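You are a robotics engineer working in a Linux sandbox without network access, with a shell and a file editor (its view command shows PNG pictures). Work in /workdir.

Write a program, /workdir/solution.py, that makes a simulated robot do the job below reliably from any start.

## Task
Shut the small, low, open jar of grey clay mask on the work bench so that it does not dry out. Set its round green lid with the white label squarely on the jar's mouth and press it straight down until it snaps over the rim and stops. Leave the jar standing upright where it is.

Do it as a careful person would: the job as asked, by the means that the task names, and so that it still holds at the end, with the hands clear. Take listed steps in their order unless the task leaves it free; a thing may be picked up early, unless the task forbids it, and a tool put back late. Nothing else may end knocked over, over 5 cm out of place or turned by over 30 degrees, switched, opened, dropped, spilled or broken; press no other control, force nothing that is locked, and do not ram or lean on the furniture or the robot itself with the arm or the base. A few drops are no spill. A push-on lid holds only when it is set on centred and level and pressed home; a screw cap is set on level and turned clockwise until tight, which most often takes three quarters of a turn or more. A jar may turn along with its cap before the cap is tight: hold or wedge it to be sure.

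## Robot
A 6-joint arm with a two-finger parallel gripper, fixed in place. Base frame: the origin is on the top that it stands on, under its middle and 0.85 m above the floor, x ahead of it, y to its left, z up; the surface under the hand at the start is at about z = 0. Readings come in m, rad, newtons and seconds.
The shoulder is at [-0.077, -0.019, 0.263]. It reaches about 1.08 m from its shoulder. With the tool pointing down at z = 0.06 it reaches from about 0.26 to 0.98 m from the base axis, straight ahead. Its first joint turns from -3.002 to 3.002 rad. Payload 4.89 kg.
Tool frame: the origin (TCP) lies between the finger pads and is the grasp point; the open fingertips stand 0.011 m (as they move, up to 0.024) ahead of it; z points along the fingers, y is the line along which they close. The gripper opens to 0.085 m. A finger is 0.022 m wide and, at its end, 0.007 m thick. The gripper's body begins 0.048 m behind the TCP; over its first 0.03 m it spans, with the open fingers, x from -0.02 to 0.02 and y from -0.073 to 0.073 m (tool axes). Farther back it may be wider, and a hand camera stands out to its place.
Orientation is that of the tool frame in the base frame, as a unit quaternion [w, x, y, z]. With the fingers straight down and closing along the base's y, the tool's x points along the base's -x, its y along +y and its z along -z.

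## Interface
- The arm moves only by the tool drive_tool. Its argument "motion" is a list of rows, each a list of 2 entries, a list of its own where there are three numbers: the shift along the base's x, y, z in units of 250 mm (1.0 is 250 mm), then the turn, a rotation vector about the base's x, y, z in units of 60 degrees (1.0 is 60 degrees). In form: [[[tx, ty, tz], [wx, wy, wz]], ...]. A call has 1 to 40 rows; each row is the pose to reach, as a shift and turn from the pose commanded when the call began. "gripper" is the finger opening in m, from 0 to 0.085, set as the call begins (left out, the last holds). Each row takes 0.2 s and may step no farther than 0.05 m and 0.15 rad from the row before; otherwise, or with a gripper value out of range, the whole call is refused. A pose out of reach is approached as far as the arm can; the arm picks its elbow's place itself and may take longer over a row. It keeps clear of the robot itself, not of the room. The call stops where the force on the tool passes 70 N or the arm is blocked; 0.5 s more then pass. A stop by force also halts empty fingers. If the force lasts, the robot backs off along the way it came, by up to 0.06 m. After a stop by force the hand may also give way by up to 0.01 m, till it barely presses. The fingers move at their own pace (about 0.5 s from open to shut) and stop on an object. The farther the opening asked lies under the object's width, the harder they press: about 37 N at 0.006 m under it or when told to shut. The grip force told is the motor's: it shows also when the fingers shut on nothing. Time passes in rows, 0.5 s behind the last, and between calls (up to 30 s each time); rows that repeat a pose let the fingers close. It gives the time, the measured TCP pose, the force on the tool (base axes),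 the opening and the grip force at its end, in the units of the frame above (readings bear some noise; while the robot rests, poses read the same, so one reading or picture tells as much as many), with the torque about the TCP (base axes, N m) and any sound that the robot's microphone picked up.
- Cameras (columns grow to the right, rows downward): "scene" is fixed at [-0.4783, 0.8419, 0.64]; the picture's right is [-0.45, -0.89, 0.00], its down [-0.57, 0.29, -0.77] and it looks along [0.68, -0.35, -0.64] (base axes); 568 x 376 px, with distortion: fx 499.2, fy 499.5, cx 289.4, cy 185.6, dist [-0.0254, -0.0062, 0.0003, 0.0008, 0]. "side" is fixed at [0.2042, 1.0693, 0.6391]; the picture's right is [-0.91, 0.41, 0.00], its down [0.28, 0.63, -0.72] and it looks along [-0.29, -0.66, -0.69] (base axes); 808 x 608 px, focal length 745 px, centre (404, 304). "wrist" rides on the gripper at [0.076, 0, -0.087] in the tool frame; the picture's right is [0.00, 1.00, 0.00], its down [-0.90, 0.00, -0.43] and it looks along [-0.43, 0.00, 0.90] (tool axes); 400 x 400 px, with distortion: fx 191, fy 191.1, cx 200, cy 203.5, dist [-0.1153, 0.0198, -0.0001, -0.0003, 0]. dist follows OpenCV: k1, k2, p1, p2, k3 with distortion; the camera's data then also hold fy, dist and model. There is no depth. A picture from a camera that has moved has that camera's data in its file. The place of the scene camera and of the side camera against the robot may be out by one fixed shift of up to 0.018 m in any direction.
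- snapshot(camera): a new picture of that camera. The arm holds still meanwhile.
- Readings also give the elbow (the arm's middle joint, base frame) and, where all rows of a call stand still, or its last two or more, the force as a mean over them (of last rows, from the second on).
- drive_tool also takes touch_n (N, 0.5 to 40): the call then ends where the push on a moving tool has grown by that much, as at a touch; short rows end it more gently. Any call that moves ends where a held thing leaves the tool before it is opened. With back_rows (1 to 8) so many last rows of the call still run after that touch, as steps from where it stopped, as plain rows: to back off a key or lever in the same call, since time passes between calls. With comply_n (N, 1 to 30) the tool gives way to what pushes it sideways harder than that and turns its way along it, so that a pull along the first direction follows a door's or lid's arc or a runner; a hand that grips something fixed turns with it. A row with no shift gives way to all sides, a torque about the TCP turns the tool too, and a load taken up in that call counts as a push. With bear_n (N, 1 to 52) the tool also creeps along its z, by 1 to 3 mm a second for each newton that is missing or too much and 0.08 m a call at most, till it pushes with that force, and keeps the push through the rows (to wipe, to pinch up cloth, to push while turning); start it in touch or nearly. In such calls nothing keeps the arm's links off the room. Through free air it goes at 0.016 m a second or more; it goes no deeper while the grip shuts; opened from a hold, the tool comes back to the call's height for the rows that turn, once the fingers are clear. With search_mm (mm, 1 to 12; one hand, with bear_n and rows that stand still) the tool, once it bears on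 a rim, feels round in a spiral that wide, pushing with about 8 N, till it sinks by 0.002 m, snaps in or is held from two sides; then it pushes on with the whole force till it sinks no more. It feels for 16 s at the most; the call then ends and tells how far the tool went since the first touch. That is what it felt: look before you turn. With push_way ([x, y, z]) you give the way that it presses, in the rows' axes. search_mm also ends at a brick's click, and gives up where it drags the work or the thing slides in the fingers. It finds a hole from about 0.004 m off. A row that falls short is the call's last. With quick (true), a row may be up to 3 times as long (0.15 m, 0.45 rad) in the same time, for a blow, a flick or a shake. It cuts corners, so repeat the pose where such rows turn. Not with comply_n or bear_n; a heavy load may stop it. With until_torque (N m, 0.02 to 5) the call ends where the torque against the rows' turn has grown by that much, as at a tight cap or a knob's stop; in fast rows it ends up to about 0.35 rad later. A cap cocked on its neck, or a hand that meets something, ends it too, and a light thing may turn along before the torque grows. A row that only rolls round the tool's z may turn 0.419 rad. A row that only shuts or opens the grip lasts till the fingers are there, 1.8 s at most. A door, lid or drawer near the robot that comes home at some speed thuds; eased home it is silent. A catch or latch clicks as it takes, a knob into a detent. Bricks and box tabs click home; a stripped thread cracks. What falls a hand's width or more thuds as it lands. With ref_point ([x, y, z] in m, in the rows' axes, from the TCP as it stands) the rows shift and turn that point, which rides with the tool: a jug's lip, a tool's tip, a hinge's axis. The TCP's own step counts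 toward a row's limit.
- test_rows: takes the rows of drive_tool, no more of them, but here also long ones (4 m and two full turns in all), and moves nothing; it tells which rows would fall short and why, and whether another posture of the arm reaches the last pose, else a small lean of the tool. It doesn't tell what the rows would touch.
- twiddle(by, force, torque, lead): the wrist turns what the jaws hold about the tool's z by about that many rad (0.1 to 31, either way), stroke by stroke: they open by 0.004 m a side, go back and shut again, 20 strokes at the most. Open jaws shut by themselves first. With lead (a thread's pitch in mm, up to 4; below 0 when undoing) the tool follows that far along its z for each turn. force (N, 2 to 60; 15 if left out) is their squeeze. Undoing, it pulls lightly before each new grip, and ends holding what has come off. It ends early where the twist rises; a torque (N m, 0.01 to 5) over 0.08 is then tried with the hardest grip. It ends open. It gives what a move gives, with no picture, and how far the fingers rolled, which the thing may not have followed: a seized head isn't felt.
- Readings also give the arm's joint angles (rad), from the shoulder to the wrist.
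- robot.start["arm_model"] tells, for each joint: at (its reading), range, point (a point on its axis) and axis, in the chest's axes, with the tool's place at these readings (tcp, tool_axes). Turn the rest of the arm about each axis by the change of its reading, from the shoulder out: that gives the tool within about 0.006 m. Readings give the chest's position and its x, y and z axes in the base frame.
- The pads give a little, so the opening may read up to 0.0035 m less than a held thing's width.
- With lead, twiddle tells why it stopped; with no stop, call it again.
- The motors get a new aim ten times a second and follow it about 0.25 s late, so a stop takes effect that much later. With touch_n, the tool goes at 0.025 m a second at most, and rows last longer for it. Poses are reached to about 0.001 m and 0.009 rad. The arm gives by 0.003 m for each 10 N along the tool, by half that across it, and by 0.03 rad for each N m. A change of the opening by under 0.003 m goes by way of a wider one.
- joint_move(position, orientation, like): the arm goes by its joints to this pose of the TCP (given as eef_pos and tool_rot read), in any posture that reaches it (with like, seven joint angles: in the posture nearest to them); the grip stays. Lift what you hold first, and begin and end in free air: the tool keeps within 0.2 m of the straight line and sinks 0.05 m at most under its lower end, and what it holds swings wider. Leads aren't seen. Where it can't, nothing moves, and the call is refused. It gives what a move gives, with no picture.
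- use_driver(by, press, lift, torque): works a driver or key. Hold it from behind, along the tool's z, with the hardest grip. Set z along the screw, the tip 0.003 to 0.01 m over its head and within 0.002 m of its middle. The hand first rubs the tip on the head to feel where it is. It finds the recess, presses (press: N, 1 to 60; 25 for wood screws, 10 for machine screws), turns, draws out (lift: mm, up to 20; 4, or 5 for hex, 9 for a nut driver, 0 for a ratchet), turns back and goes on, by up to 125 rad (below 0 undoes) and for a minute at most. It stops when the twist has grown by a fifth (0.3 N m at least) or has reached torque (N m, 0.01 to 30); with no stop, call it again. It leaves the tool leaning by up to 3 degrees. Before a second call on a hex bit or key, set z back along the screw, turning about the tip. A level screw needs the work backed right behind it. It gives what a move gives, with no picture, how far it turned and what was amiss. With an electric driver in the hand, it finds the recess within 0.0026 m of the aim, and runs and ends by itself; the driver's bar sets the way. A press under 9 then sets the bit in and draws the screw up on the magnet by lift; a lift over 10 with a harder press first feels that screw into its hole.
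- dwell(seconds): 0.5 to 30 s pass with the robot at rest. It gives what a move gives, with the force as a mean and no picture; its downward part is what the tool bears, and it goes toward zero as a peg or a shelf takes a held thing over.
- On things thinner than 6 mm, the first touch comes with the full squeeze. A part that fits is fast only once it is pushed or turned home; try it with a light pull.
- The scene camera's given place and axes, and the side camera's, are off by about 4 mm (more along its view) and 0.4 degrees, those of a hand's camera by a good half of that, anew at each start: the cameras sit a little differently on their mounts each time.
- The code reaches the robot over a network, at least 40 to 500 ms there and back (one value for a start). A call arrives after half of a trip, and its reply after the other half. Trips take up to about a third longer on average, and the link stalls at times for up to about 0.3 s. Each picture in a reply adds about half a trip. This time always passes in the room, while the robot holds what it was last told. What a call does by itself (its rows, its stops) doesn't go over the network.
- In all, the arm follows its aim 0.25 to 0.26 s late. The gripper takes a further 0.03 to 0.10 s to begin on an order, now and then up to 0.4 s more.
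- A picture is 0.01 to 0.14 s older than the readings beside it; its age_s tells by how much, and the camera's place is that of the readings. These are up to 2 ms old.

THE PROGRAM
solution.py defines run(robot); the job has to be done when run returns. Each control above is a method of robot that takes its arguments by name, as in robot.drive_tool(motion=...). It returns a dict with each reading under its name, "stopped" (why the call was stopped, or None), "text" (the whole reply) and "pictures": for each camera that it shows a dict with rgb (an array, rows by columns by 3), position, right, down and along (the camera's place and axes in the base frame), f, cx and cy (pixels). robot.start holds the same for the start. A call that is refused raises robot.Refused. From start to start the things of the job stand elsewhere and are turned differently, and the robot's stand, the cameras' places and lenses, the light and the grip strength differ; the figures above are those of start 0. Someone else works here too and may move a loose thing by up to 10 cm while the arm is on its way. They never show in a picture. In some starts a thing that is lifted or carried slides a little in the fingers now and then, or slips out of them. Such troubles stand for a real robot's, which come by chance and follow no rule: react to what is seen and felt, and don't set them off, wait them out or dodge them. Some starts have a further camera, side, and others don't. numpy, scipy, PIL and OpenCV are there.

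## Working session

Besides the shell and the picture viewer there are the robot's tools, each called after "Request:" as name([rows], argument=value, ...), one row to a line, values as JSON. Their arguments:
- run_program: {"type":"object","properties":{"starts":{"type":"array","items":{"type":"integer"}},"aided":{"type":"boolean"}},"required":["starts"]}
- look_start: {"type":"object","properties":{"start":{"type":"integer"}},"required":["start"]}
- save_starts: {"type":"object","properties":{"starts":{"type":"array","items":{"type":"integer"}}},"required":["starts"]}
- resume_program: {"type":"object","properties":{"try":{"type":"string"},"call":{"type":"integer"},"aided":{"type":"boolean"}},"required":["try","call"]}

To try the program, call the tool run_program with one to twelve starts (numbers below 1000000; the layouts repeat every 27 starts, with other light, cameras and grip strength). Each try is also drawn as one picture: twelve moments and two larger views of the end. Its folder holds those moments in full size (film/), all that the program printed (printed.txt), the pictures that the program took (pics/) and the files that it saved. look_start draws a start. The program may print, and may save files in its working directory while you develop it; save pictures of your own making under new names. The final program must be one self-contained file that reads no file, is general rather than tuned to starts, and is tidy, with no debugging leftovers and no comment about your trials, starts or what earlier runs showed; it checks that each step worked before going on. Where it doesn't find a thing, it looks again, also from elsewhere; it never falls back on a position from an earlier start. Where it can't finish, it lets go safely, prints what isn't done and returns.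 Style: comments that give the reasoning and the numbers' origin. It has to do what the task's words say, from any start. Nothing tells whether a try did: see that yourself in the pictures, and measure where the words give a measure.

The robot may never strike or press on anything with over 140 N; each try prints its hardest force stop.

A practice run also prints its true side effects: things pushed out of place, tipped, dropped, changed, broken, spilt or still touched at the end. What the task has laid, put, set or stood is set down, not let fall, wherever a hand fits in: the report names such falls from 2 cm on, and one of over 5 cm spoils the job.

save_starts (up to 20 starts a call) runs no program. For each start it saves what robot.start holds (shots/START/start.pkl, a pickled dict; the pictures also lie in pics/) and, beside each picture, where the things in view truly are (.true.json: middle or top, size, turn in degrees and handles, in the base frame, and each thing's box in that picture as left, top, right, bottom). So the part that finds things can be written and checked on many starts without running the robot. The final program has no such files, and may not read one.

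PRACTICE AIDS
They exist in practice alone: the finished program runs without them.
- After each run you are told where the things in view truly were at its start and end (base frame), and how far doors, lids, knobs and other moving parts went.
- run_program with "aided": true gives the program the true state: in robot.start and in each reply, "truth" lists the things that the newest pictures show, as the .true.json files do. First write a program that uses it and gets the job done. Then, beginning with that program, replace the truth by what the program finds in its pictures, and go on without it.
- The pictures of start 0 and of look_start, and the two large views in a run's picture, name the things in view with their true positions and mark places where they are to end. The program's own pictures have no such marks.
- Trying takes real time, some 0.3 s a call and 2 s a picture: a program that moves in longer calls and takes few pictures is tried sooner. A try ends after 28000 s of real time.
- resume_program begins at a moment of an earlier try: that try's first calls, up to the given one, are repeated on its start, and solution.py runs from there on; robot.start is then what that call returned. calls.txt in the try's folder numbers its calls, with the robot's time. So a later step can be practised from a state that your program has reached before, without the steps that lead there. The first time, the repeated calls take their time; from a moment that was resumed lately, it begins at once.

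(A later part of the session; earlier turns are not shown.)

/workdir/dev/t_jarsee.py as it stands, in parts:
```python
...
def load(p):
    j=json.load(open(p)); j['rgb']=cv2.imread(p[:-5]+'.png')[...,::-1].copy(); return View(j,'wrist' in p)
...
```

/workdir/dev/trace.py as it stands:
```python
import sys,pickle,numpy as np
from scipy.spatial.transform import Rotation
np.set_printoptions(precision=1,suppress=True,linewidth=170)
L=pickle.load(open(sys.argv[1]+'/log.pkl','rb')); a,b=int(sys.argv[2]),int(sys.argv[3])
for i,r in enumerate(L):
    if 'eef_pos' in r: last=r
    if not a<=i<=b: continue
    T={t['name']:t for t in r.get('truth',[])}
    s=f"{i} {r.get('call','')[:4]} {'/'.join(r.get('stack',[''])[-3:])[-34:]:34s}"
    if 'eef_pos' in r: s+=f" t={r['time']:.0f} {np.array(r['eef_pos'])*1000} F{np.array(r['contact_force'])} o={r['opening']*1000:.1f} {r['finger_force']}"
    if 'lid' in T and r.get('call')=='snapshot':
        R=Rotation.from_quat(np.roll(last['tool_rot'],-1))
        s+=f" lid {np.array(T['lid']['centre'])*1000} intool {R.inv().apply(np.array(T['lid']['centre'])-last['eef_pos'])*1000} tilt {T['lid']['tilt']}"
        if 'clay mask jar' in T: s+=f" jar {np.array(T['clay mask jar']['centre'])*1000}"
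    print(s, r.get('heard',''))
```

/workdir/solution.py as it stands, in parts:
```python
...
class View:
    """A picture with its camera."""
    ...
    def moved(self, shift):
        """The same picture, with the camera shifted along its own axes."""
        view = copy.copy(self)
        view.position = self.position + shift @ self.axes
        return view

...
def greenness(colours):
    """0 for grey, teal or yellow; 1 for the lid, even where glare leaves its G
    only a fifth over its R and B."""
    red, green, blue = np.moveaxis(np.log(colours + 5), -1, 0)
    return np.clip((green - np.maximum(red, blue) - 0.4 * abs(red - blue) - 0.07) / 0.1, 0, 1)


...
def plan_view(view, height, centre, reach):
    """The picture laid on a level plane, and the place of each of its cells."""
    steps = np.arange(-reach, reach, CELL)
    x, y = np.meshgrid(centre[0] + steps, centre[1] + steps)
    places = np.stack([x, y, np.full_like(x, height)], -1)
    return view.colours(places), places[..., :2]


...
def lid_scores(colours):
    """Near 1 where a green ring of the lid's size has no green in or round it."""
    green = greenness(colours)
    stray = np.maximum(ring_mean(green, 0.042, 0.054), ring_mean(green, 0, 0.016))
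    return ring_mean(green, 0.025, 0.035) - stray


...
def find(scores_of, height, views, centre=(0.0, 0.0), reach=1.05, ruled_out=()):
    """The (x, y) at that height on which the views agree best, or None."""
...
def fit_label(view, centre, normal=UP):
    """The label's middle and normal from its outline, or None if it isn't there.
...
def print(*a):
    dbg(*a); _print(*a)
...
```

Request:
run_program(starts=[8108,8102,8105,8106,8114,8116,8120,8122], aided=true)

```text
start 8108: the program ran to its end; ended at 318 s after 208 calls; force stops 0; side effects: none; picture: runs/044_start8108/film.png
truly, at the start (base frame, m): clay mask jar middle [0.128, 0.467, 0.025], turned 40.0 degrees; open refill pouch middle [0.25, 0.57, 0.126], turned 82.0 degrees; spray nozzle middle [0.24, 0.752, 0.27], turned to 90.0 degrees (shut 0.0, open 90.0); trigger middle [0.24, 0.766, 0.238], turned to -0.0 degrees (shut 0.0, open 19.0); measuring jug middle [0.29, 0.38, 0.073], turned -120.0 degrees; spray head middle [0.24, 0.799, 0.149], turned -90.0 degrees; lid middle [0.02, 0.82, 0.005], turned -90.0 degrees; spray bottle middle [0.24, 0.8, 0.119], turned -90.0 degrees; middle bench drawer middle [0.072, 0.63, -0.138], slid to 0.0 (shut 0.0, open 0.34)
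truly, at the end (base frame, m): clay mask jar middle [0.128, 0.467, 0.025], turned 40.0 degrees; lid middle [0.02, 0.821, 0.005], turned 72.0 degrees; spray bottle middle [0.24, 0.8, 0.119], turned -90.0 degrees; trigger middle [0.24, 0.766, 0.238], turned to -0.0 degrees (shut 0.0, open 19.0); spray head middle [0.24, 0.799, 0.149], turned -90.0 degrees; scouring sponge middle [0.21, 1.0, 0.015]; spray nozzle middle [0.24, 0.752, 0.27], turned to 90.0 degrees (shut 0.0, open 90.0); middle bench drawer middle [0.072, 0.63, -0.138], slid to 0.0 (shut 0.0, open 0.34); open refill pouch middle [0.25, 0.57, 0.126], turned 82.0 degrees; funnel middle [0.4, 0.92, 0.063], turned -90.0 degrees; left bench drawer middle [0.072, 1.157, -0.138], slid to 0.0 (shut 0.0, open 0.34)
truly, parts that move: spray nozzle turns from 0 (shut) to 90 (open) degrees: 90 at the start, 90 to 90 on the way, 90 at the end; trigger turns from 0 (shut) to 19 (open) degrees: -0 at the start, -0 to -0 on the way, -0 at the end; middle bench drawer slides from 0 (shut) to 340 (open) mm: 0 at the start, 0 to 0 on the way, 0 at the end; shower gel bottle flip lid turns from 0 (shut) to 150 (open) degrees: -0 at the start, -0 to -0 on the way, -0 at the end; junior shampoo bottle flip lid turns from 0 (shut) to 150 (open) degrees: -0 at the start, -0 to -0 on the way, -0 at the end; left bench drawer slides from 0 (shut) to 340 (open) mm: 0 at the start, 0 to 0 on the way, 0 at the end; right bench drawer slides from 0 (shut) to 340 (open) mm: 0 at the start, 0 to 0 on the way, 0 at the end
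DROP 0.035 [(array([-0.039,  0.108,  0.005]), 180)]
Trouble: dropped.
Trouble: the lid has slipped out of the fingers.
Trouble: the lid has slipped out of the fingers.
Trouble: the lid has slipped out of the fingers.
Trouble: the lid does not lie where it was last seen.
Trouble: the lid does not lie where it was last seen.
Trouble: the lid does not lie where it was last seen.
Trouble: the lid does not lie where it was last seen.
Not done: the lid is not pressed home on the jar.

start 8102: the program ran to its end; ended at 232 s after 131 calls; force stops 0; side effects: none; picture: runs/044_start8102/film.png
truly, at the start (base frame, m): clay mask jar middle [0.142, 0.624, 0.025], turned 42.0 degrees; measuring jug middle [0.29, 0.33, 0.073], turned -120.0 degrees; open refill pouch middle [0.25, 0.52, 0.126], turned 82.0 degrees; plastic tumbler middle [0.47, 0.47, 0.046], turned -90.0 degrees; spray nozzle middle [0.24, 0.702, 0.27], turned to 90.0 degrees (shut 0.0, open 90.0); vial cap middle [0.331, 0.65, 0.054], turned -90.0 degrees; trigger middle [0.24, 0.717, 0.238], turned to -0.0 degrees (shut 0.0, open 19.0); washing up bowl middle [0.4, 0.0, 0.075], turned -90.0 degrees; oil vial middle [0.331, 0.65, 0.029], turned -90.0 degrees; spray head middle [0.24, 0.75, 0.149], turned -90.0 degrees; bottle brush middle [0.175, 0.0, 0.032], turned -88.0 degrees
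truly, at the end (base frame, m): clay mask jar middle [0.143, 0.625, 0.025], turned 42.0 degrees; spray nozzle middle [0.24, 0.702, 0.27], turned to 90.0 degrees (shut 0.0, open 90.0); trigger middle [0.24, 0.717, 0.238], turned to -0.0 degrees (shut 0.0, open 19.0); spray head middle [0.24, 0.75, 0.149], turned -90.0 degrees; lid middle [0.143, 0.625, 0.048], turned -165.0 degrees; spray bottle middle [0.24, 0.75, 0.119], turned -90.0 degrees; open refill pouch middle [0.25, 0.52, 0.126], turned 82.0 degrees; vial cap middle [0.331, 0.65, 0.054], turned -90.0 degrees; oil vial middle [0.331, 0.65, 0.029], turned -90.0 degrees; scouring sponge middle [0.21, 0.95, 0.015]; middle bench drawer middle [0.071, 0.58, -0.138], slid to 0.0 (shut 0.0, open 0.34); funnel middle [0.4, 0.87, 0.063], turned -90.0 degrees; measuring jug middle [0.29, 0.33, 0.073], turned -120.0 degrees; plastic tumbler middle [0.47, 0.47, 0.046], turned -90.0 degrees
truly, parts that move: spray nozzle turns from 0 (shut) to 90 (open) degrees: 90 at the start, 90 to 90 on the way, 90 at the end; trigger turns from 0 (shut) to 19 (open) degrees: -0 at the start, -0 to -0 on the way, -0 at the end; shower gel bottle flip lid turns from 0 (shut) to 150 (open) degrees: -0 at the start, -0 to -0 on the way, -0 at the end; junior shampoo bottle flip lid turns from 0 (shut) to 150 (open) degrees: -0 at the start, -0 to -0 on the way, -0 at the end; middle bench drawer slides from 0 (shut) to 340 (open) mm: 0 at the start, 0 to 0 on the way, 0 at the end
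DROP 0.034 [(array([-0.059,  0.072,  0.005]), 180)]
Trouble: dropped.
The jar is shut.

start 8105: the program ran to its end; ended at 245 s after 160 calls; force stops 0; side effects: none; picture: runs/044_start8105/film.png
truly, at the start (base frame, m): clay mask jar middle [0.048, 0.501, 0.025], turned -177.0 degrees
truly, at the end (base frame, m): clay mask jar middle [0.049, 0.503, 0.025], turned -177.0 degrees; lid middle [0.049, 0.503, 0.048], turned -139.0 degrees; open refill pouch middle [0.25, 0.57, 0.126], turned 82.0 degrees; spray nozzle middle [0.24, 0.752, 0.27], turned to 90.0 degrees (shut 0.0, open 90.0); measuring jug middle [0.29, 0.38, 0.073], turned -120.0 degrees; trigger middle [0.24, 0.766, 0.238], turned to -0.0 degrees (shut 0.0, open 19.0); spray head middle [0.24, 0.799, 0.149], turned -90.0 degrees; spray bottle middle [0.24, 0.8, 0.119], turned -90.0 degrees; middle bench drawer middle [0.072, 0.63, -0.138], slid to 0.0 (shut 0.0, open 0.34); vial cap middle [0.369, 0.7, 0.054], turned -90.0 degrees
truly, parts that move: spray nozzle turns from 0 (shut) to 90 (open) degrees: 90 at the start, 90 to 90 on the way, 90 at the end; trigger turns from 0 (shut) to 19 (open) degrees: -0 at the start, -0 to -0 on the way, -0 at the end; shower gel bottle flip lid turns from 0 (shut) to 150 (open) degrees: -0 at the start, -0 to -0 on the way, -0 at the end; junior shampoo bottle flip lid turns from 0 (shut) to 150 (open) degrees: -0 at the start, -0 to -0 on the way, -0 at the end; middle bench drawer slides from 0 (shut) to 340 (open) mm: 0 at the start, 0 to 0 on the way, 0 at the end; left bench drawer slides from 0 (shut) to 340 (open) mm: 0 at the start, 0 to 0 on the way, 0 at the end; right bench drawer slides from 0 (shut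) to 340 (open) mm: 0 at the start, 0 to 0 on the way, 0 at the end
DROP 0.029 [(array([-0.017,  0.083,  0.005]), 180)]
Trouble: dropped.
The jar is shut.

start 8106: the program ran to its end; ended at 190 s after 126 calls; force stops 0; side effects: none; picture: runs/044_start8106/film.png
truly, at the start (base frame, m): clay mask jar middle [0.118, 0.579, 0.025], turned 123.0 degrees; open refill pouch middle [0.25, 0.57, 0.126], turned 82.0 degrees; spray nozzle middle [0.24, 0.752, 0.27], turned to 90.0 degrees (shut 0.0, open 90.0); trigger middle [0.24, 0.766, 0.238], turned to -0.0 degrees (shut 0.0, open 19.0); spray head middle [0.24, 0.799, 0.149], turned -90.0 degrees
truly, at the end (base frame, m): clay mask jar middle [0.119, 0.579, 0.025], turned 123.0 degrees; open refill pouch middle [0.25, 0.57, 0.126], turned 82.0 degrees; lid middle [0.119, 0.579, 0.048], turned -117.0 degrees; spray nozzle middle [0.24, 0.752, 0.27], turned to 90.0 degrees (shut 0.0, open 90.0); trigger middle [0.24, 0.766, 0.238], turned to -0.0 degrees (shut 0.0, open 19.0); spray head middle [0.24, 0.799, 0.149], turned -90.0 degrees; spray bottle middle [0.24, 0.8, 0.119], turned -90.0 degrees; measuring jug middle [0.29, 0.38, 0.073], turned -120.0 degrees; plastic tumbler middle [0.47, 0.52, 0.046], turned -90.0 degrees
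truly, parts that move: spray nozzle turns from 0 (shut) to 90 (open) degrees: 90 at the start, 90 to 90 on the way, 90 at the end; trigger turns from 0 (shut) to 19 (open) degrees: -0 at the start, -0 to -0 on the way, -0 at the end; shower gel bottle flip lid turns from 0 (shut) to 150 (open) degrees: -0 at the start, -0 to -0 on the way, -0 at the end; junior shampoo bottle flip lid turns from 0 (shut) to 150 (open) degrees: -0 at the start, -0 to -0 on the way, -0 at the end
DROP 0.031 [(array([-0.04 ,  0.102,  0.005]), 180)]
Trouble: dropped.
The jar is shut.

start 8114: the program ran to its end; ended at 194 s after 127 calls; force stops 0; side effects: none; picture: runs/044_start8114/film.png
truly, at the start (base frame, m): clay mask jar middle [0.103, 0.564, 0.025], turned 25.0 degrees; open refill pouch middle [0.25, 0.62, 0.126], turned 82.0 degrees; spray nozzle middle [0.24, 0.802, 0.27], turned to 90.0 degrees (shut 0.0, open 90.0); trigger middle [0.24, 0.816, 0.238], turned to -0.0 degrees (shut 0.0, open 19.0); measuring jug middle [0.29, 0.43, 0.073], turned -120.0 degrees; spray head middle [0.24, 0.849, 0.149], turned -90.0 degrees; vial cap middle [0.314, 0.75, 0.054], turned -90.0 degrees; plastic tumbler middle [0.47, 0.57, 0.046], turned -90.0 degrees; oil vial middle [0.314, 0.75, 0.029], turned -90.0 degrees; spray bottle middle [0.24, 0.85, 0.119], turned -90.0 degrees
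truly, at the end (base frame, m): clay mask jar middle [0.104, 0.564, 0.025], turned 25.0 degrees; lid middle [0.104, 0.564, 0.048], turned -104.0 degrees; open refill pouch middle [0.25, 0.62, 0.126], turned 82.0 degrees; spray nozzle middle [0.24, 0.802, 0.27], turned to 90.0 degrees (shut 0.0, open 90.0); measuring jug middle [0.29, 0.43, 0.073], turned -120.0 degrees; trigger middle [0.24, 0.816, 0.238], turned to -0.0 degrees (shut 0.0, open 19.0); spray head middle [0.24, 0.849, 0.149], turned -90.0 degrees; vial cap middle [0.314, 0.75, 0.054], turned -90.0 degrees; spray bottle middle [0.24, 0.85, 0.119], turned -90.0 degrees; oil vial middle [0.314, 0.75, 0.029], turned -90.0 degrees; middle bench drawer middle [0.072, 0.68, -0.138], slid to 0.0 (shut 0.0, open 0.34); plastic tumbler middle [0.47, 0.57, 0.046], turned -90.0 degrees
truly, parts that move: spray nozzle turns from 0 (shut) to 90 (open) degrees: 90 at the start, 90 to 90 on the way, 90 at the end; trigger turns from 0 (shut) to 19 (open) degrees: -0 at the start, -0 to -0 on the way, -0 at the end; shower gel bottle flip lid turns from 0 (shut) to 150 (open) degrees: -0 at the start, -0 to -0 on the way, -0 at the end; middle bench drawer slides from 0 (shut) to 340 (open) mm: 0 at the start, 0 to 0 on the way, 0 at the end; left bench drawer slides from 0 (shut) to 340 (open) mm: 0 at the start, 0 to 0 on the way, 0 at the end
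DROP 0.034 [(array([-0.038,  0.121,  0.005]), 180)]
Trouble: dropped.
The jar is shut.

start 8116: the program ran to its end; ended at 270 s after 183 calls; force stops 0; side effects: none; picture: runs/044_start8116/film.png
truly, at the start (base frame, m): clay mask jar middle [0.039, 0.467, 0.025], turned 24.0 degrees
truly, at the end (base frame, m): clay mask jar middle [0.039, 0.467, 0.025], turned 24.0 degrees; lid middle [0.039, 0.467, 0.048], turned -94.0 degrees; open refill pouch middle [0.25, 0.52, 0.126], turned 82.0 degrees; spray nozzle middle [0.24, 0.702, 0.27], turned to 90.0 degrees (shut 0.0, open 90.0); trigger middle [0.24, 0.717, 0.238], turned to -0.0 degrees (shut 0.0, open 19.0); measuring jug middle [0.29, 0.33, 0.073], turned -120.0 degrees; spray head middle [0.24, 0.75, 0.149], turned -90.0 degrees; spray bottle middle [0.24, 0.75, 0.119], turned -90.0 degrees; middle bench drawer middle [0.071, 0.58, -0.138], slid to 0.0 (shut 0.0, open 0.34); vial cap middle [0.361, 0.65, 0.054], turned -90.0 degrees; oil vial middle [0.361, 0.65, 0.029], turned -90.0 degrees
truly, parts that move: spray nozzle turns from 0 (shut) to 90 (open) degrees: 90 at the start, 90 to 90 on the way, 90 at the end; trigger turns from 0 (shut) to 19 (open) degrees: -0 at the start, -0 to -0 on the way, -0 at the end; shower gel bottle flip lid turns from 0 (shut) to 150 (open) degrees: -0 at the start, -0 to -0 on the way, -0 at the end; junior shampoo bottle flip lid turns from 0 (shut) to 150 (open) degrees: -0 at the start, -0 to -0 on the way, -0 at the end; middle bench drawer slides from 0 (shut) to 340 (open) mm: 0 at the start, 0 to 0 on the way, 0 at the end; left bench drawer slides from 0 (shut) to 340 (open) mm: 0 at the start, 0 to 0 on the way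, 0 at the end
DROP 0.030 [(array([0.003, 0.109, 0.005]), 180)]
Trouble: dropped.
The jar is shut.

start 8120: the program ran to its end; ended at 217 s after 124 calls; force stops 0; side effects: none; picture: runs/044_start8120/film.png
truly, at the start (base frame, m): clay mask jar middle [-0.008, 0.447, 0.025], turned 29.0 degrees; open refill pouch middle [0.25, 0.52, 0.126], turned 82.0 degrees; measuring jug middle [0.29, 0.33, 0.073], turned -120.0 degrees; plastic tumbler middle [0.47, 0.47, 0.046], turned -90.0 degrees; spray nozzle middle [0.24, 0.702, 0.27], turned to 90.0 degrees (shut 0.0, open 90.0); trigger middle [0.24, 0.716, 0.238], turned to -0.0 degrees (shut 0.0, open 19.0); vial cap middle [0.387, 0.65, 0.054], turned -90.0 degrees; spray head middle [0.24, 0.749, 0.149], turned -90.0 degrees; oil vial middle [0.387, 0.65, 0.029], turned -90.0 degrees; spray bottle middle [0.24, 0.75, 0.119], turned -90.0 degrees
truly, at the end (base frame, m): clay mask jar middle [-0.008, 0.447, 0.025], turned 29.0 degrees; lid middle [-0.008, 0.447, 0.048], turned -95.0 degrees; open refill pouch middle [0.25, 0.52, 0.126], turned 82.0 degrees; spray nozzle middle [0.24, 0.702, 0.27], turned to 90.0 degrees (shut 0.0, open 90.0); measuring jug middle [0.29, 0.33, 0.073], turned -120.0 degrees; trigger middle [0.24, 0.716, 0.238], turned to -0.0 degrees (shut 0.0, open 19.0); spray head middle [0.24, 0.749, 0.149], turned -90.0 degrees; middle bench drawer middle [0.072, 0.58, -0.138], slid to 0.0 (shut 0.0, open 0.34); spray bottle middle [0.24, 0.75, 0.119], turned -90.0 degrees
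truly, parts that move: spray nozzle turns from 0 (shut) to 90 (open) degrees: 90 at the start, 90 to 90 on the way, 90 at the end; trigger turns from 0 (shut) to 19 (open) degrees: -0 at the start, -0 to -0 on the way, -0 at the end; middle bench drawer slides from 0 (shut) to 340 (open) mm: 0 at the start, 0 to 0 on the way, 0 at the end; left bench drawer slides from 0 (shut) to 340 (open) mm: 0 at the start, 0 to 0 on the way, 0 at the end; right bench drawer slides from 0 (shut) to 340 (open) mm: 0 at the start, 0 to 0 on the way, 0 at the end
DROP 0.035 [(array([0.008, 0.112, 0.005]), 180)]
Trouble: dropped.
The jar is shut.

start 8122: the program ran to its end; ended at 212 s after 139 calls; force stops 0; side effects: none; picture: runs/044_start8122/film.png
truly, at the start (base frame, m): clay mask jar middle [0.009, 0.608, 0.025], turned -30.0 degrees; open refill pouch middle [0.25, 0.57, 0.126], turned 82.0 degrees; spray nozzle middle [0.24, 0.752, 0.27], turned to 90.0 degrees (shut 0.0, open 90.0); trigger middle [0.24, 0.766, 0.238], turned to -0.0 degrees (shut 0.0, open 19.0); spray head middle [0.24, 0.799, 0.149], turned -90.0 degrees; measuring jug middle [0.29, 0.38, 0.073], turned -120.0 degrees; spray bottle middle [0.24, 0.8, 0.119], turned -90.0 degrees; lid middle [0.02, 0.82, 0.005], turned -90.0 degrees; vial cap middle [0.42, 0.756, 0.054], turned -90.0 degrees; plastic tumbler middle [0.47, 0.52, 0.046], turned -90.0 degrees; middle bench drawer middle [0.072, 0.63, -0.138], slid to 0.0 (shut 0.0, open 0.34); oil vial middle [0.42, 0.756, 0.029], turned -90.0 degrees
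truly, at the end (base frame, m): clay mask jar middle [0.009, 0.608, 0.025], turned -30.0 degrees; lid middle [0.046, 0.664, 0.005], turned -47.0 degrees; open refill pouch middle [0.25, 0.57, 0.126], turned 82.0 degrees; middle bench drawer middle [0.072, 0.63, -0.138], slid to 0.0 (shut 0.0, open 0.34); spray bottle middle [0.24, 0.8, 0.119], turned -90.0 degrees; trigger middle [0.24, 0.766, 0.238], turned to -0.0 degrees (shut 0.0, open 19.0); spray nozzle middle [0.24, 0.752, 0.27], turned to 90.0 degrees (shut 0.0, open 90.0); spray head middle [0.24, 0.799, 0.149], turned -90.0 degrees; measuring jug middle [0.29, 0.38, 0.073], turned -120.0 degrees; scouring sponge middle [0.21, 1.0, 0.015]; vial cap middle [0.42, 0.756, 0.054], turned -90.0 degrees; oil vial middle [0.42, 0.756, 0.029], turned -90.0 degrees; funnel middle [0.4, 0.92, 0.063], turned -90.0 degrees
truly, parts that move: spray nozzle turns from 0 (shut) to 90 (open) degrees: 90 at the start, 90 to 90 on the way, 90 at the end; trigger turns from 0 (shut) to 19 (open) degrees: -0 at the start, -0 to -0 on the way, -0 at the end; middle bench drawer slides from 0 (shut) to 340 (open) mm: 0 at the start, 0 to 0 on the way, 0 at the end; shower gel bottle flip lid turns from 0 (shut) to 150 (open) degrees: -0 at the start, -0 to -0 on the way, -0 at the end; left bench drawer slides from 0 (shut) to 340 (open) mm: 0 at the start, 0 to 0 on the way, 0 at the end
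DROP 0.032 [(array([0.005, 0.091, 0.005]), 180)]
Trouble: dropped.
Trouble: the lid has slipped out of the fingers.
Trouble: the lid does not lie where it was last seen.
Trouble: the lid does not lie where it was last seen.
Trouble: the lid does not lie where it was last seen.
Trouble: the lid does not lie where it was last seen.
Trouble: the lid does not lie where it was last seen.
Trouble: the lid does not lie where it was last seen.
Not done: the lid is not pressed home on the jar.
```

```bash
cd /workdir; grep -v odd-step runs/044_start8122/dbg.txt | cut -c1-200 | tail -60; echo; grep -v odd-step runs/044_start8108/dbg.txt | cut -c1-200 | tail -50; python3 dev/trace.py runs/044_start8122 90 115
```

```text
 34   leg [0.02 0.82 0.12 0.   0.   2.96] 0.071
 36   see [ 19.1 820.1   0.9] [ 1.6 -0.3]
 38   see [ 19.3 820.2   1. ] [ 1.7 -0.2]
 40   see [2.020e+01 8.199e+02 3.000e-01] [-0.   0.1]
 44   grip 0.0709 42.6
 45   bench 0.0000 lid z 0.0001 0.0709
 45   held [-0.2  0.  16.5] [-0.6 -0.1]
 46   leg [ 0.07  0.62  0.11 -0.   -0.01  2.99] 0.035
 47   leg [0.07 0.6  0.09 0.   0.   3.  ] 0.024
 51 DROP 0.032 [(array([0.005, 0.091, 0.005]), 180)]
 51 Trouble: dropped.
 57   leg [0.01 0.69 0.15 0.   0.   2.99] 0.022
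 60   leg [-0.01  0.75  0.15 -0.49 -0.19  5.09] 0.085
 63   leg [-0.01  0.66  0.15  0.3  -0.18  4.19] 0.073
 66   disc 3 [0.0135 0.6984 0.0051] [0.04 0.04 1.  ] [0.42 0.7  1.  ]
 66   odd [0.013 0.698 0.   ] 5.53 [ 60. 120.]
 66   leg [ 0.01  0.7   0.11 -0.72 -0.76  5.53] 0.052
 75   grip 0.0712 42.3
 75   held [-6.5 -0.6 13.9] [-2.5 -2.5]
 77   leg [ 0.03  0.84  0.11  0.76 -0.2   4.46] 0.033
 78    # 78 None stopped in row 26: the held thing left the tool; the commanded pose is now the measured one
 78 Trouble: the lid has slipped out of the fingers.
 84   leg [0.05 0.65 0.15 0.   0.   4.58] 0.067
 86   see [ 46.1 662.9   1.2] [0.5 1.4]
 86   tilt -10.0 [ 0.046  0.663  0.018  0.146 -0.096  4.133]
 86   leg [ 0.04  0.65  0.12  0.15 -0.1   4.13] 0.041
 88   see [ 45.8 663.1   0.8] [-0.1  0.4]
 90   see [ 45.5 662.7   0.9] [0.8 1.7]
 92 Trouble: the lid does not lie where it was last seen.
 95   see [4.590e+01 6.632e+02 3.000e-01] [-0.1  0.1]
 95   tilt -10.0 [ 0.046  0.663  0.018  0.146 -0.095  4.134]
 95   leg [ 0.04  0.65  0.12  0.15 -0.1   4.13] 0.023
 97   see [ 45.8 663.3   0.9] [-0.1  0.4]
 99   see [4.570e+01 6.631e+02 5.000e-01] [0.6 1. ]
101 Trouble: the lid does not lie where it was last seen.
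104   see [4.590e+01 6.634e+02 4.000e-01] [-0.   0.2]
104   tilt -10.0 [ 0.046  0.663  0.018  0.146 -0.095  4.134]
104   leg [ 0.04  0.65  0.12  0.15 -0.1   4.13] 0.023
106   see [4.580e+01 6.633e+02 5.000e-01] [-0.1  0.1]
108   see [4.580e+01 6.633e+02 5.000e-01] [0.2 0.7]
110 Trouble: the lid does not lie where it was last seen.
113   see [4.580e+01 6.632e+02 6.000e-01] [0.2 0.7]
113   tilt -10.0 [ 0.046  0.663  0.018  0.146 -0.095  4.134]
113   leg [ 0.04  0.65  0.12  0.15 -0.1   4.13] 0.023
115   see [ 45.7 662.8   1.1] [0.3 0.7]
117   see [4.600e+01 6.635e+02 5.000e-01] [0.4 0.6]
119 Trouble: the lid does not lie where it was last seen.
122   see [4.590e+01 6.633e+02 3.000e-01] [0.  0.4]
122   tilt -10.0 [ 0.046  0.663  0.018  0.146 -0.095  4.134]
122   leg [ 0.04  0.65  0.12  0.15 -0.1   4.13] 0.023
124   see [ 45.5 662.9   0.8] [0.1 0.8]
126   see [4.580e+01 6.633e+02 6.000e-01] [0.6 0.8]
128 Trouble: the lid does not lie where it was last seen.
131   see [4.570e+01 6.631e+02 5.000e-01] [0.2 0.4]
131   tilt -10.0 [ 0.046  0.663  0.018  0.146 -0.095  4.134]
131   leg [ 0.04  0.65  0.12  0.15 -0.1   4.13] 0.023
133   see [ 45.4 662.9   1. ] [0.6 0.8]
135   see [4.590e+01 6.633e+02 5.000e-01] [0.4 0.8]
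137 Trouble: the lid does not lie where it was last seen.
139 Not done: the lid is not pressed home on the jar.

 94   odd [0.038 0.87  0.   ] 6.69 [ 60. 120.]
 94   leg [ 0.03  0.87  0.11  0.41 -0.96  6.69] 0.105
104   grip 0.0719 31.6
104   held [-7.  -0.1 14.1] [-1.  -7.6]
106   leg [ 0.02  0.84  0.11  0.78 -0.08  4.61] 0.04
107    # 107 None stopped in row 34: the held thing left the tool; the commanded pose is now the measured one
107 Trouble: the lid has slipped out of the fingers.
113   leg [0.01 0.87 0.15 0.   0.   4.62] 0.041
116   leg [-0.05  0.87  0.15 -0.   -0.52  6.27] 0.083
119   leg [-0.01  0.84  0.15  0.32 -0.13  4.32] 0.113
122   disc 3 [0.006  0.8961 0.0014] [-0.03  0.16  0.99] [0.58 1.15 1.43]
122   odd [0.006 0.896 0.   ] 6.72 [ 60. 120.]
122   leg [-0.    0.89  0.11  0.45 -0.95  6.72] 0.105
132   grip 0.0716 30.5
132   held [-5.8  0.6 14.8] [ 1.5 -9. ]
133 Trouble: the lid has slipped out of the fingers.
139   leg [0.   0.89 0.15 0.   0.   6.73] 0.084
142   leg [-0.05  0.87  0.15  0.23 -0.47  6.73] 0.086
145   leg [-0.01  0.86  0.15  0.32 -0.13  4.33] 0.108
148   disc 3 [0.0053 0.896  0.002 ] [-0.01  0.13  0.99] [0.58 1.6  3.11]
148   odd [0.005 0.896 0.   ] 6.72 [ 60. 120.]
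148   leg [-0.    0.89  0.11  0.45 -0.95  6.72] 0.105
158   grip 0.0722 31.0
158   held [-6.1 -0.  14.4] [ 0.8 -7.3]
160   leg [ 0.02  0.84  0.11  0.78 -0.08  4.61] 0.039
173   see [ 19.6 819.1   1. ] [-0.3  1.5]
173   tilt 0.0 [0.02  0.819 0.016 0.    0.    5.062]
173   leg [0.02 0.82 0.12 0.   0.   5.06] 0.06
175   see [ 20.2 819.6   1. ] [-0.4  0.4]
177   see [2.000e+01 8.199e+02 6.000e-01] [-0.4  0.7]
179 Trouble: the lid does not lie where it was last seen.
182   see [2.020e+01 8.198e+02 6.000e-01] [-0.5  0.6]
182   tilt 0.0 [0.02  0.82  0.016 0.    0.    5.061]
182   leg [0.02 0.82 0.12 0.   0.   5.06] 0.054
184   see [ 20.4 819.5   1.2] [-0.6  1. ]
186   see [2.01e+01 8.20e+02 4.00e-01] [-0.2  0.1]
188 Trouble: the lid does not lie where it was last seen.
191   see [2.010e+01 8.199e+02 4.000e-01] [ 0.1 -0.2]
191   tilt 0.0 [0.02  0.82  0.016 0.    0.    5.061]
191   leg [0.02 0.82 0.12 0.   0.   5.06] 0.054
193   see [ 20.3 819.5   0.9] [-0.4  0.8]
195   see [1.990e+01 8.198e+02 4.000e-01] [-0.4  0.6]
197 Trouble: the lid does not lie where it was last seen.
200   see [1.98e+01 8.20e+02 3.00e-01] [-0.2 -0.9]
200   tilt 0.0 [0.02  0.82  0.016 0.    0.    5.061]
200   leg [0.02 0.82 0.12 0.   0.   5.06] 0.054
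202   see [2.010e+01 8.197e+02 4.000e-01] [-0.6  0.5]
204   see [1.980e+01 8.197e+02 6.000e-01] [-0.2  0.5]
206 Trouble: the lid does not lie where it was last seen.
208 Not done: the lid is not pressed home on the jar.
90 snap go_to_lid/see_lid/view             lid [ 46. 664.   5.] intool [11.8  0.8 77.2] tilt 0 jar [  9. 608.  25.] 
91 driv follow/_drive2/drive               t=148 [ 45.7 662.7  37.4] F[-0.5  0.4 -0.3] o=85.2 0.0 
92 snap go_to_lid/see_lid/view             lid [ 46. 664.   5.] intool [ 4.5  0.6 32.1] tilt 0 jar [  9. 608.  25.] 
93 driv grip/_drive2/drive                 t=150 [ 45.7 662.6  37.5] F[ 0.6  0.6 -0.2] o=85.2 0.1 
94 driv follow/_drive2/drive               t=152 [ 45.2 663.2  95.4] F[ 0.1 -0.7 -0.1] o=85.2 0.1 
95 snap spots_lid/see_lid/view             lid [ 46. 664.   5.] intool [14.9 -0.2 89.2] tilt 0 jar [  9. 608.  25.] 
96 driv follow/_drive2/drive               t=157 [ 35.2 647.4 117.7] F[-0.5 -0.2 -0.6] o=85.2 0.0 
97 snap go_to_lid/see_lid/view             lid [ 46. 664.   5.] intool [  0.4   0.1 114.4] tilt 0 jar [  9. 608.  25.] 
98 driv follow/_drive2/drive               t=158 [ 46.  664.1  82.9] F[-1.3 -0.5  0.1] o=85.2 0.0 
99 snap go_to_lid/see_lid/view             lid [ 46. 664.   5.] intool [13.6  0.  76.7] tilt 0 jar [  9. 608.  25.] 
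100 driv follow/_drive2/drive               t=160 [ 45.7 662.   37.7] F[ 0.3 -1.   0.3] o=85.2 0.1 
101 snap go_to_lid/see_lid/view             lid [ 46. 664.   5.] intool [ 3.9  0.9 32.5] tilt 0 jar [  9. 608.  25.] 
102 driv grip/_drive2/drive                 t=162 [ 45.7 662.   37.8] F[-0.2 -0.5  0.6] o=85.2 0.0 
103 driv follow/_drive2/drive               t=164 [ 45.2 662.6  94.7] F[0.  0.7 0.2] o=85.2 0.0 
104 snap spots_lid/see_lid/view             lid [ 46. 664.   5.] intool [14.   0.2 88.6] tilt 0 jar [  9. 608.  25.] 
105 driv follow/_drive2/drive               t=169 [ 36.4 647.8 117.8] F[-1.   0.4 -0.3] o=85.2 0.0 
106 snap go_to_lid/see_lid/view             lid [ 46. 664.   5.] intool [  0.6   0.4 114.4] tilt 0 jar [  9. 608.  25.] 
107 driv follow/_drive2/drive               t=170 [ 45.2 663.4  82.9] F[ 0.1  0.2 -0.5] o=85.2 0.0 
108 snap go_to_lid/see_lid/view             lid [ 46. 664.   5.] intool [12.8 -0.2 76.9] tilt 0 jar [  9. 608.  25.] 
109 driv follow/_drive2/drive               t=172 [ 46.  662.8  37.8] F[-0.3 -0.7 -0.2] o=85.2 0.0 
110 snap go_to_lid/see_lid/view             lid [ 46. 664.   5.] intool [ 4.8  0.7 32.5] tilt 0 jar [  9. 608.  25.] 
111 driv grip/_drive2/drive                 t=174 [ 46.  662.9  38.2] F[ 0.5 -0.2  0.3] o=85.2 0.1 
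112 driv follow/_drive2/drive               t=176 [ 45.8 662.5  95.1] F[ 0.5 -0.5  0.4] o=85.2 0.0 
113 snap spots_lid/see_lid/view             lid [ 46. 664.   5.] intool [14.5  0.8 88.9] tilt 0 jar [  9. 608.  25.] 
114 driv follow/_drive2/drive               t=181 [ 36.4 648.2 118.1] F[-0.3 -0.7  0.2] o=85.2 0.0 
115 snap go_to_lid/see_lid/view             lid [ 46. 664.   5.] intool [  1.    0.2 114.6] tilt 0 jar [  9. 608.  25.] 
```

```bash
cd /workdir; sed -n 1,230p src/b_vision.py
```

```text
# ---------------------------------------------------------------- pictures

class View:
    """A picture with its camera."""

    def __init__(self, picture, on_hand):
        self.rgb = picture["rgb"].astype(np.float32)
        self.on_hand = on_hand
        self.position = np.array(picture["position"], float)
        # The axes come rounded, so make them square again.
        u, _, vt = np.linalg.svd([picture[k] for k in ("right", "down", "along")])
        self.axes = u @ vt
        self.matrix = np.array([[picture["f"], 0, picture["cx"]],
                                [0, picture.get("fy", picture["f"]), picture["cy"]],
                                [0, 0, 1.0]])
        self.dist = np.array(picture.get("dist", np.zeros(5)), float)

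    def moved(self, shift):
        """The same picture, with the camera shifted along its own axes."""
        view = copy.copy(self)
        view.position = self.position + shift @ self.axes
        return view

    def project(self, points):
        """Pixels of points; those behind or far beside the camera land outside."""
        local = (points - self.position) @ self.axes.T
        x, y = np.moveaxis(local[..., :2] / np.maximum(local[..., 2:], 1e-3), -1, 0)
        r2 = x * x + y * y
        k1, k2, p1, p2, k3 = self.dist
        gain = 1 + r2 * (k1 + r2 * (k2 + r2 * k3))
        bent = np.stack([x * gain + 2 * p1 * x * y + p2 * (r2 + 2 * x * x),
                         y * gain + 2 * p2 * x * y + p1 * (r2 + 2 * y * y)], -1)
        pixels = bent * self.matrix.diagonal()[:2] + self.matrix[:2, 2]
        return np.where((r2 < 3.0)[..., None], pixels, -99.0)

    def colours(self, points, smooth=cv2.INTER_LINEAR):
        """Colours seen at a 2-d array of points; black outside the picture."""
        pixels = self.project(points).astype(np.float32)
        return np.maximum(cv2.remap(self.rgb, pixels, None, smooth), 0)

    def rays(self, pixels):
        """The directions, in base axes, in which pixels look."""
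        flat = cv2.undistortPointsIter(
            pixels.reshape(-1, 1, 2).astype(float), self.matrix, self.dist, None, None,
            (cv2.TERM_CRITERIA_COUNT, 30, 0))[:, 0]
        return np.c_[flat, np.ones(len(flat))] @ self.axes


# The outline of an open finger's pad as the hand camera sees it, in tool axes,
# and the way out of the pad from each of the four edges.
PAD_OUTLINE = np.array([(0.011, 0.0491, -0.0025), (0.011, 0.0491, 0.0083), (0.011, 0.0426, 0.0083),
                        (-0.011, 0.0426, 0.0083), (-0.011, 0.0426, -0.0225)])
PAD_OUTWARD = np.array([(0, 1, 0), (0.6, 0, 0.8), (0, -1, 0), (0, -1, 0)])


def mount_error(views, place, axes):
    """How far the hand camera sits from its given place, in its own axes.

    The dark fingers stand still in all views, so they are what stays dark among
    each pixel's brightest values. The tool's place and axes are those of the last view.
    """
    view = copy.copy(views[-1])
    view.rgb = np.log(np.sort([other.rgb for other in views], 0)[-3] + 20)
    edges = np.linspace(PAD_OUTLINE[:-1], PAD_OUTLINE[1:], 12)[2:-2]

    def brightness(shift, outward):
        pad = (edges + outward * PAD_OUTWARD).reshape(-1, 3)
        both = place + np.array([pad, pad * [1, -1, 1]]) @ axes.T
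        return view.moved(shift).colours(both, cv2.INTER_CUBIC).mean()

    error = np.zeros(3)
    for width in (0.003, 0.0015, 0.0008, 0.0004):
        shifts = error + np.mgrid[-4:5, -4:5, -4:5].reshape(3, -1).T * width * 0.7
        error = max(shifts, key=lambda shift: brightness(shift, width) - brightness(shift, -width))
    return error


def greenness(colours):
    """0 for grey, teal or yellow; 1 for the lid, even where glare leaves its G
    only a fifth over its R and B."""
    red, green, blue = np.moveaxis(np.log(colours + 5), -1, 0)
    return np.clip((green - np.maximum(red, blue) - 0.4 * abs(red - blue) - 0.07) / 0.1, 0, 1)


CELL = 0.004    # of the plan views; about two pixels at the cameras' range


def plan_view(view, height, centre, reach):
    """The picture laid on a level plane, and the place of each of its cells."""
    steps = np.arange(-reach, reach, CELL)
    x, y = np.meshgrid(centre[0] + steps, centre[1] + steps)
    places = np.stack([x, y, np.full_like(x, height)], -1)
    return view.colours(places), places[..., :2]


def ring_mean(image, inner, outer, sector=0, sectors=1):
    """For each cell of a plan view, the mean over a ring (or a sector) round it."""
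    half = int(outer / CELL) + 1
    y, x = np.mgrid[-half:half + 1, -half:half + 1] * CELL
    part = np.floor((np.arctan2(y, x) / (2 * np.pi) % 1) * sectors)
    kernel = (np.hypot(x, y) >= inner) & (np.hypot(x, y) <= outer) & (part == sector)
    return cv2.filter2D(image, -1, (kernel / kernel.sum()).astype(np.float32))


def lid_scores(colours):
    """Near 1 where a green ring of the lid's size has no green in or round it."""
    green = greenness(colours)
    stray = np.maximum(ring_mean(green, 0.042, 0.054), ring_mean(green, 0, 0.016))
    return ring_mean(green, 0.025, 0.035) - stray


def green_scores(colours):
    """Over 0.5 where a green patch, at least as large as the lid edge on, lies alone."""
    green = greenness(colours)
    within, around = ring_mean(green, 0, LID_RADIUS), ring_mean(green, 0.06, 0.075)
    return np.sqrt(np.maximum(1.5 * within - 6 * around, 0))


def jar_scores(colours):
    """Near 1 where an even disc has the clay's tint against all sides round it.

    Differences of log colour ratios depend neither on shade nor on colour cast.
    """
    log = np.log(colours + 5)
    tint = log[..., [0, 2]] - log[..., [1]]

    def alike(difference):
        return np.exp(-0.5 * ((difference / np.float32([0.02, 0.035])) ** 2).sum(-1))

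    middle = ring_mean(tint, 0, 0.016)
    outside = np.mean([alike(middle - ring_mean(tint, 0.037, 0.049, k, 8) - CLAY_TINT)
                       for k in range(8)], 0)
    inside = np.mean([alike(middle - ring_mean(tint, 0.012, 0.024, k, 8))
                      for k in range(8)], 0)
    return outside * inside ** 2


def find(scores_of, height, views, centre=(0.0, 0.0), reach=1.05, ruled_out=()):
    """The (x, y) at that height on which the views agree best, or None."""
    sightings = []
    for view in views:
        colours, places = plan_view(view, height, centre, reach)
        scores = scores_of(colours)
        scores[np.linalg.norm(places - centre, axis=-1) > reach] = 0
        for place in ruled_out:
            scores[np.linalg.norm(places - place, axis=-1) < 0.06] = 0
        best = np.unravel_index(scores.argmax(), scores.shape)
        if scores[best] > 0.45:     # about half of the thing shows
            near = np.linalg.norm(places - places[best], axis=-1) < 0.02
            weights = np.maximum(scores[near] - 0.7 * scores[best], 0)
            # A fixed camera's place may be out by 0.02, the hand's by 0.003.
            sightings.append((*np.average(places[near], 0, weights), scores[best],
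                              1.0 if view.on_hand else 0.03))
    if not sightings:
        return None
    sightings = np.array(sightings)
    places, scores, trust = sightings[:, :2], sightings[:, 2], sightings[:, 3]
    agree = np.linalg.norm(places[:, None] - places, axis=-1) < 0.035
    group = agree[(agree @ scores ** 2).argmax()]
    return np.average(places[group], 0, (scores * trust)[group])


def spokes(centre, normal, radii, count):
    """Points (count x radii x 3) on the spokes of a wheel."""
    first = np.cross(normal, [0.0, 1.0, 0.0] if abs(normal[1]) < 0.9 else UP)
    first /= np.linalg.norm(first)
    angles = np.linspace(0, 2 * np.pi, count, endpoint=False)[:, None]
    ways = np.cos(angles) * first + np.sin(angles) * np.cross(normal, first)
    return centre + ways[:, None] * radii[:, None]


def fit_label(view, centre, normal=UP):
    """The label's middle and normal from its outline, or None if it isn't there.

    The guess must lie within the label. The distance follows from the label's
    known size and the tilt from its ellipse. Seen square on, the ellipse says
    little, so the guessed tilt weighs in like one outline point that is 0.0001
    off for each degree.
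    """
    radii = np.arange(0.008, 0.038, 0.0001)
    expected = normal[:2] / normal[2]
    for _ in range(4):
        points = spokes(centre, normal, radii, 90)
        colours = view.colours(points, cv2.INTER_CUBIC)
        # The edge is the steep fall of R + B that has 4 mm of green behind it;
        # the print on the label is too thin for that.
        fall = -ndimage.gaussian_filter1d(colours[..., 0] + colours[..., 2], 4, order=1)
        behind = ndimage.minimum_filter1d(np.roll(greenness(colours), -35, 1), 40)
        steep = fall * (behind > 0.5)
        steep[:, -55:] = 0
        found = steep.max(1) > max(1.0, 0.3 * np.median(steep.max(1)))
        if found.sum() < 55:
            return None
        rays = view.rays(view.project(points[found, steep.argmax(1)[found]]))

        def misses(guess):
            way = np.append(guess[3:], 1.0)
            along = (guess[:3] - view.position) @ way / (rays @ way)
            hits = view.position + rays * along[:, None]
            return np.r_[np.linalg.norm(hits - guess[:3], axis=1) - LABEL_RADIUS,
                         0.006 * (guess[3:] - expected)]

        fit = least_squares(misses, [*centre, *normal[:2] / normal[2]], loss="cauchy",
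                            f_scale=0.0003, x_scale=[0.001] * 3 + [0.03] * 2)
        centre = fit.x[:3]
        normal = np.append(fit.x[3:], 1.0) / np.hypot(1.0, np.hypot(*fit.x[3:]))
    return (centre, normal) if (abs(fit.fun) < 0.0005).sum() >= 50 else None


def touching_planes(view, guess):
    """Outward normals of planes through the camera that touch the green patch at the guess."""
    green = greenness(cv2.resize(view.rgb, None, fx=2, fy=2)) > 0.5
    patches = ndimage.label(ndimage.binary_opening(green))[0]
    y, x = np.nonzero(patches)
    if len(x) == 0:
        return np.zeros((0, 3))
    rays = view.rays(np.c_[x, y] / 2 - 0.25)
    rays /= np.linalg.norm(rays, axis=1, keepdims=True)
    near = np.linalg.norm(np.cross(guess - view.position, rays), axis=1) < 0.05
    # Glare may cut the patch in pieces, so all large ones count.
    sizes = np.bincount(patches[y, x], near)
    rays = rays[sizes[patches[y, x]] > max(0.2 * sizes.max(), 100)]
    if len(rays) == 0:
        return rays
    middle = rays.mean(0) / np.linalg.norm(rays.mean(0))
    ways = spokes(np.zeros(3), middle, np.ones(1), 24)[:, 0]
    planes = ways - ((rays @ ways.T) / (rays @ middle)[:, None]).max(0)[:, None] * middle
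    return planes / np.linalg.norm(planes, axis=1, keepdims=True)
```

```bash
cd /workdir; cat > /tmp/w.py <<'E'
import sys,pickle,numpy as np,cv2
sys.path.insert(0,'/workdir')
import solution as S
np.set_printoptions(precision=4,suppress=True,linewidth=170)
ims=[]
for d,i in (('044_start8122',92),('044_start8122',90),('044_start8108',179),('044_start8108',177)):
    r=pickle.load(open(f'runs/{d}/log.pkl','rb'))[i]
    v=S.View(r['pictures']['wrist'],True).moved(r['state'][0])
    col,pl=S.plan_view(v,0.01,v.position[:2],0.35); sc=S.lid_scores(col)
    t=[t for t in r['truth'] if t['name']=='lid' and t['centre'][2]<.3][0]['centre']
    place=S.find(S.lid_scores,0.01,[v],v.position[:2],0.35)
    print(d,i,sc.max(),place,t,S.fit_label(v,np.array([t[0],t[1],0.009])))
    g=S.greenness(v.rgb)
    ims.append(np.vstack([v.rgb[...,::-1],np.repeat(g[...,None]*255,3,2)]).astype(np.uint8))
cv2.imwrite('/tmp/v.png',np.hstack(ims))
E
python3 /tmp/w.py
```

```text
044_start8122 92 0.42605552 None [0.046, 0.664, 0.005] None
044_start8122 90 0.5763644 [0.0451 0.6617] [0.046, 0.664, 0.005] (array([0.0457, 0.663 , 0.0099]), array([0.015 , 0.0297, 0.9994]))
044_start8108 179 0.71343166 [0.0201 0.82  ] [0.02, 0.821, 0.005] None
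044_start8108 177 0.87641776 [0.0203 0.8193] [0.02, 0.821, 0.005] (array([0.02  , 0.82  , 0.0096]), array([-0.0054,  0.0127,  0.9999]))
```

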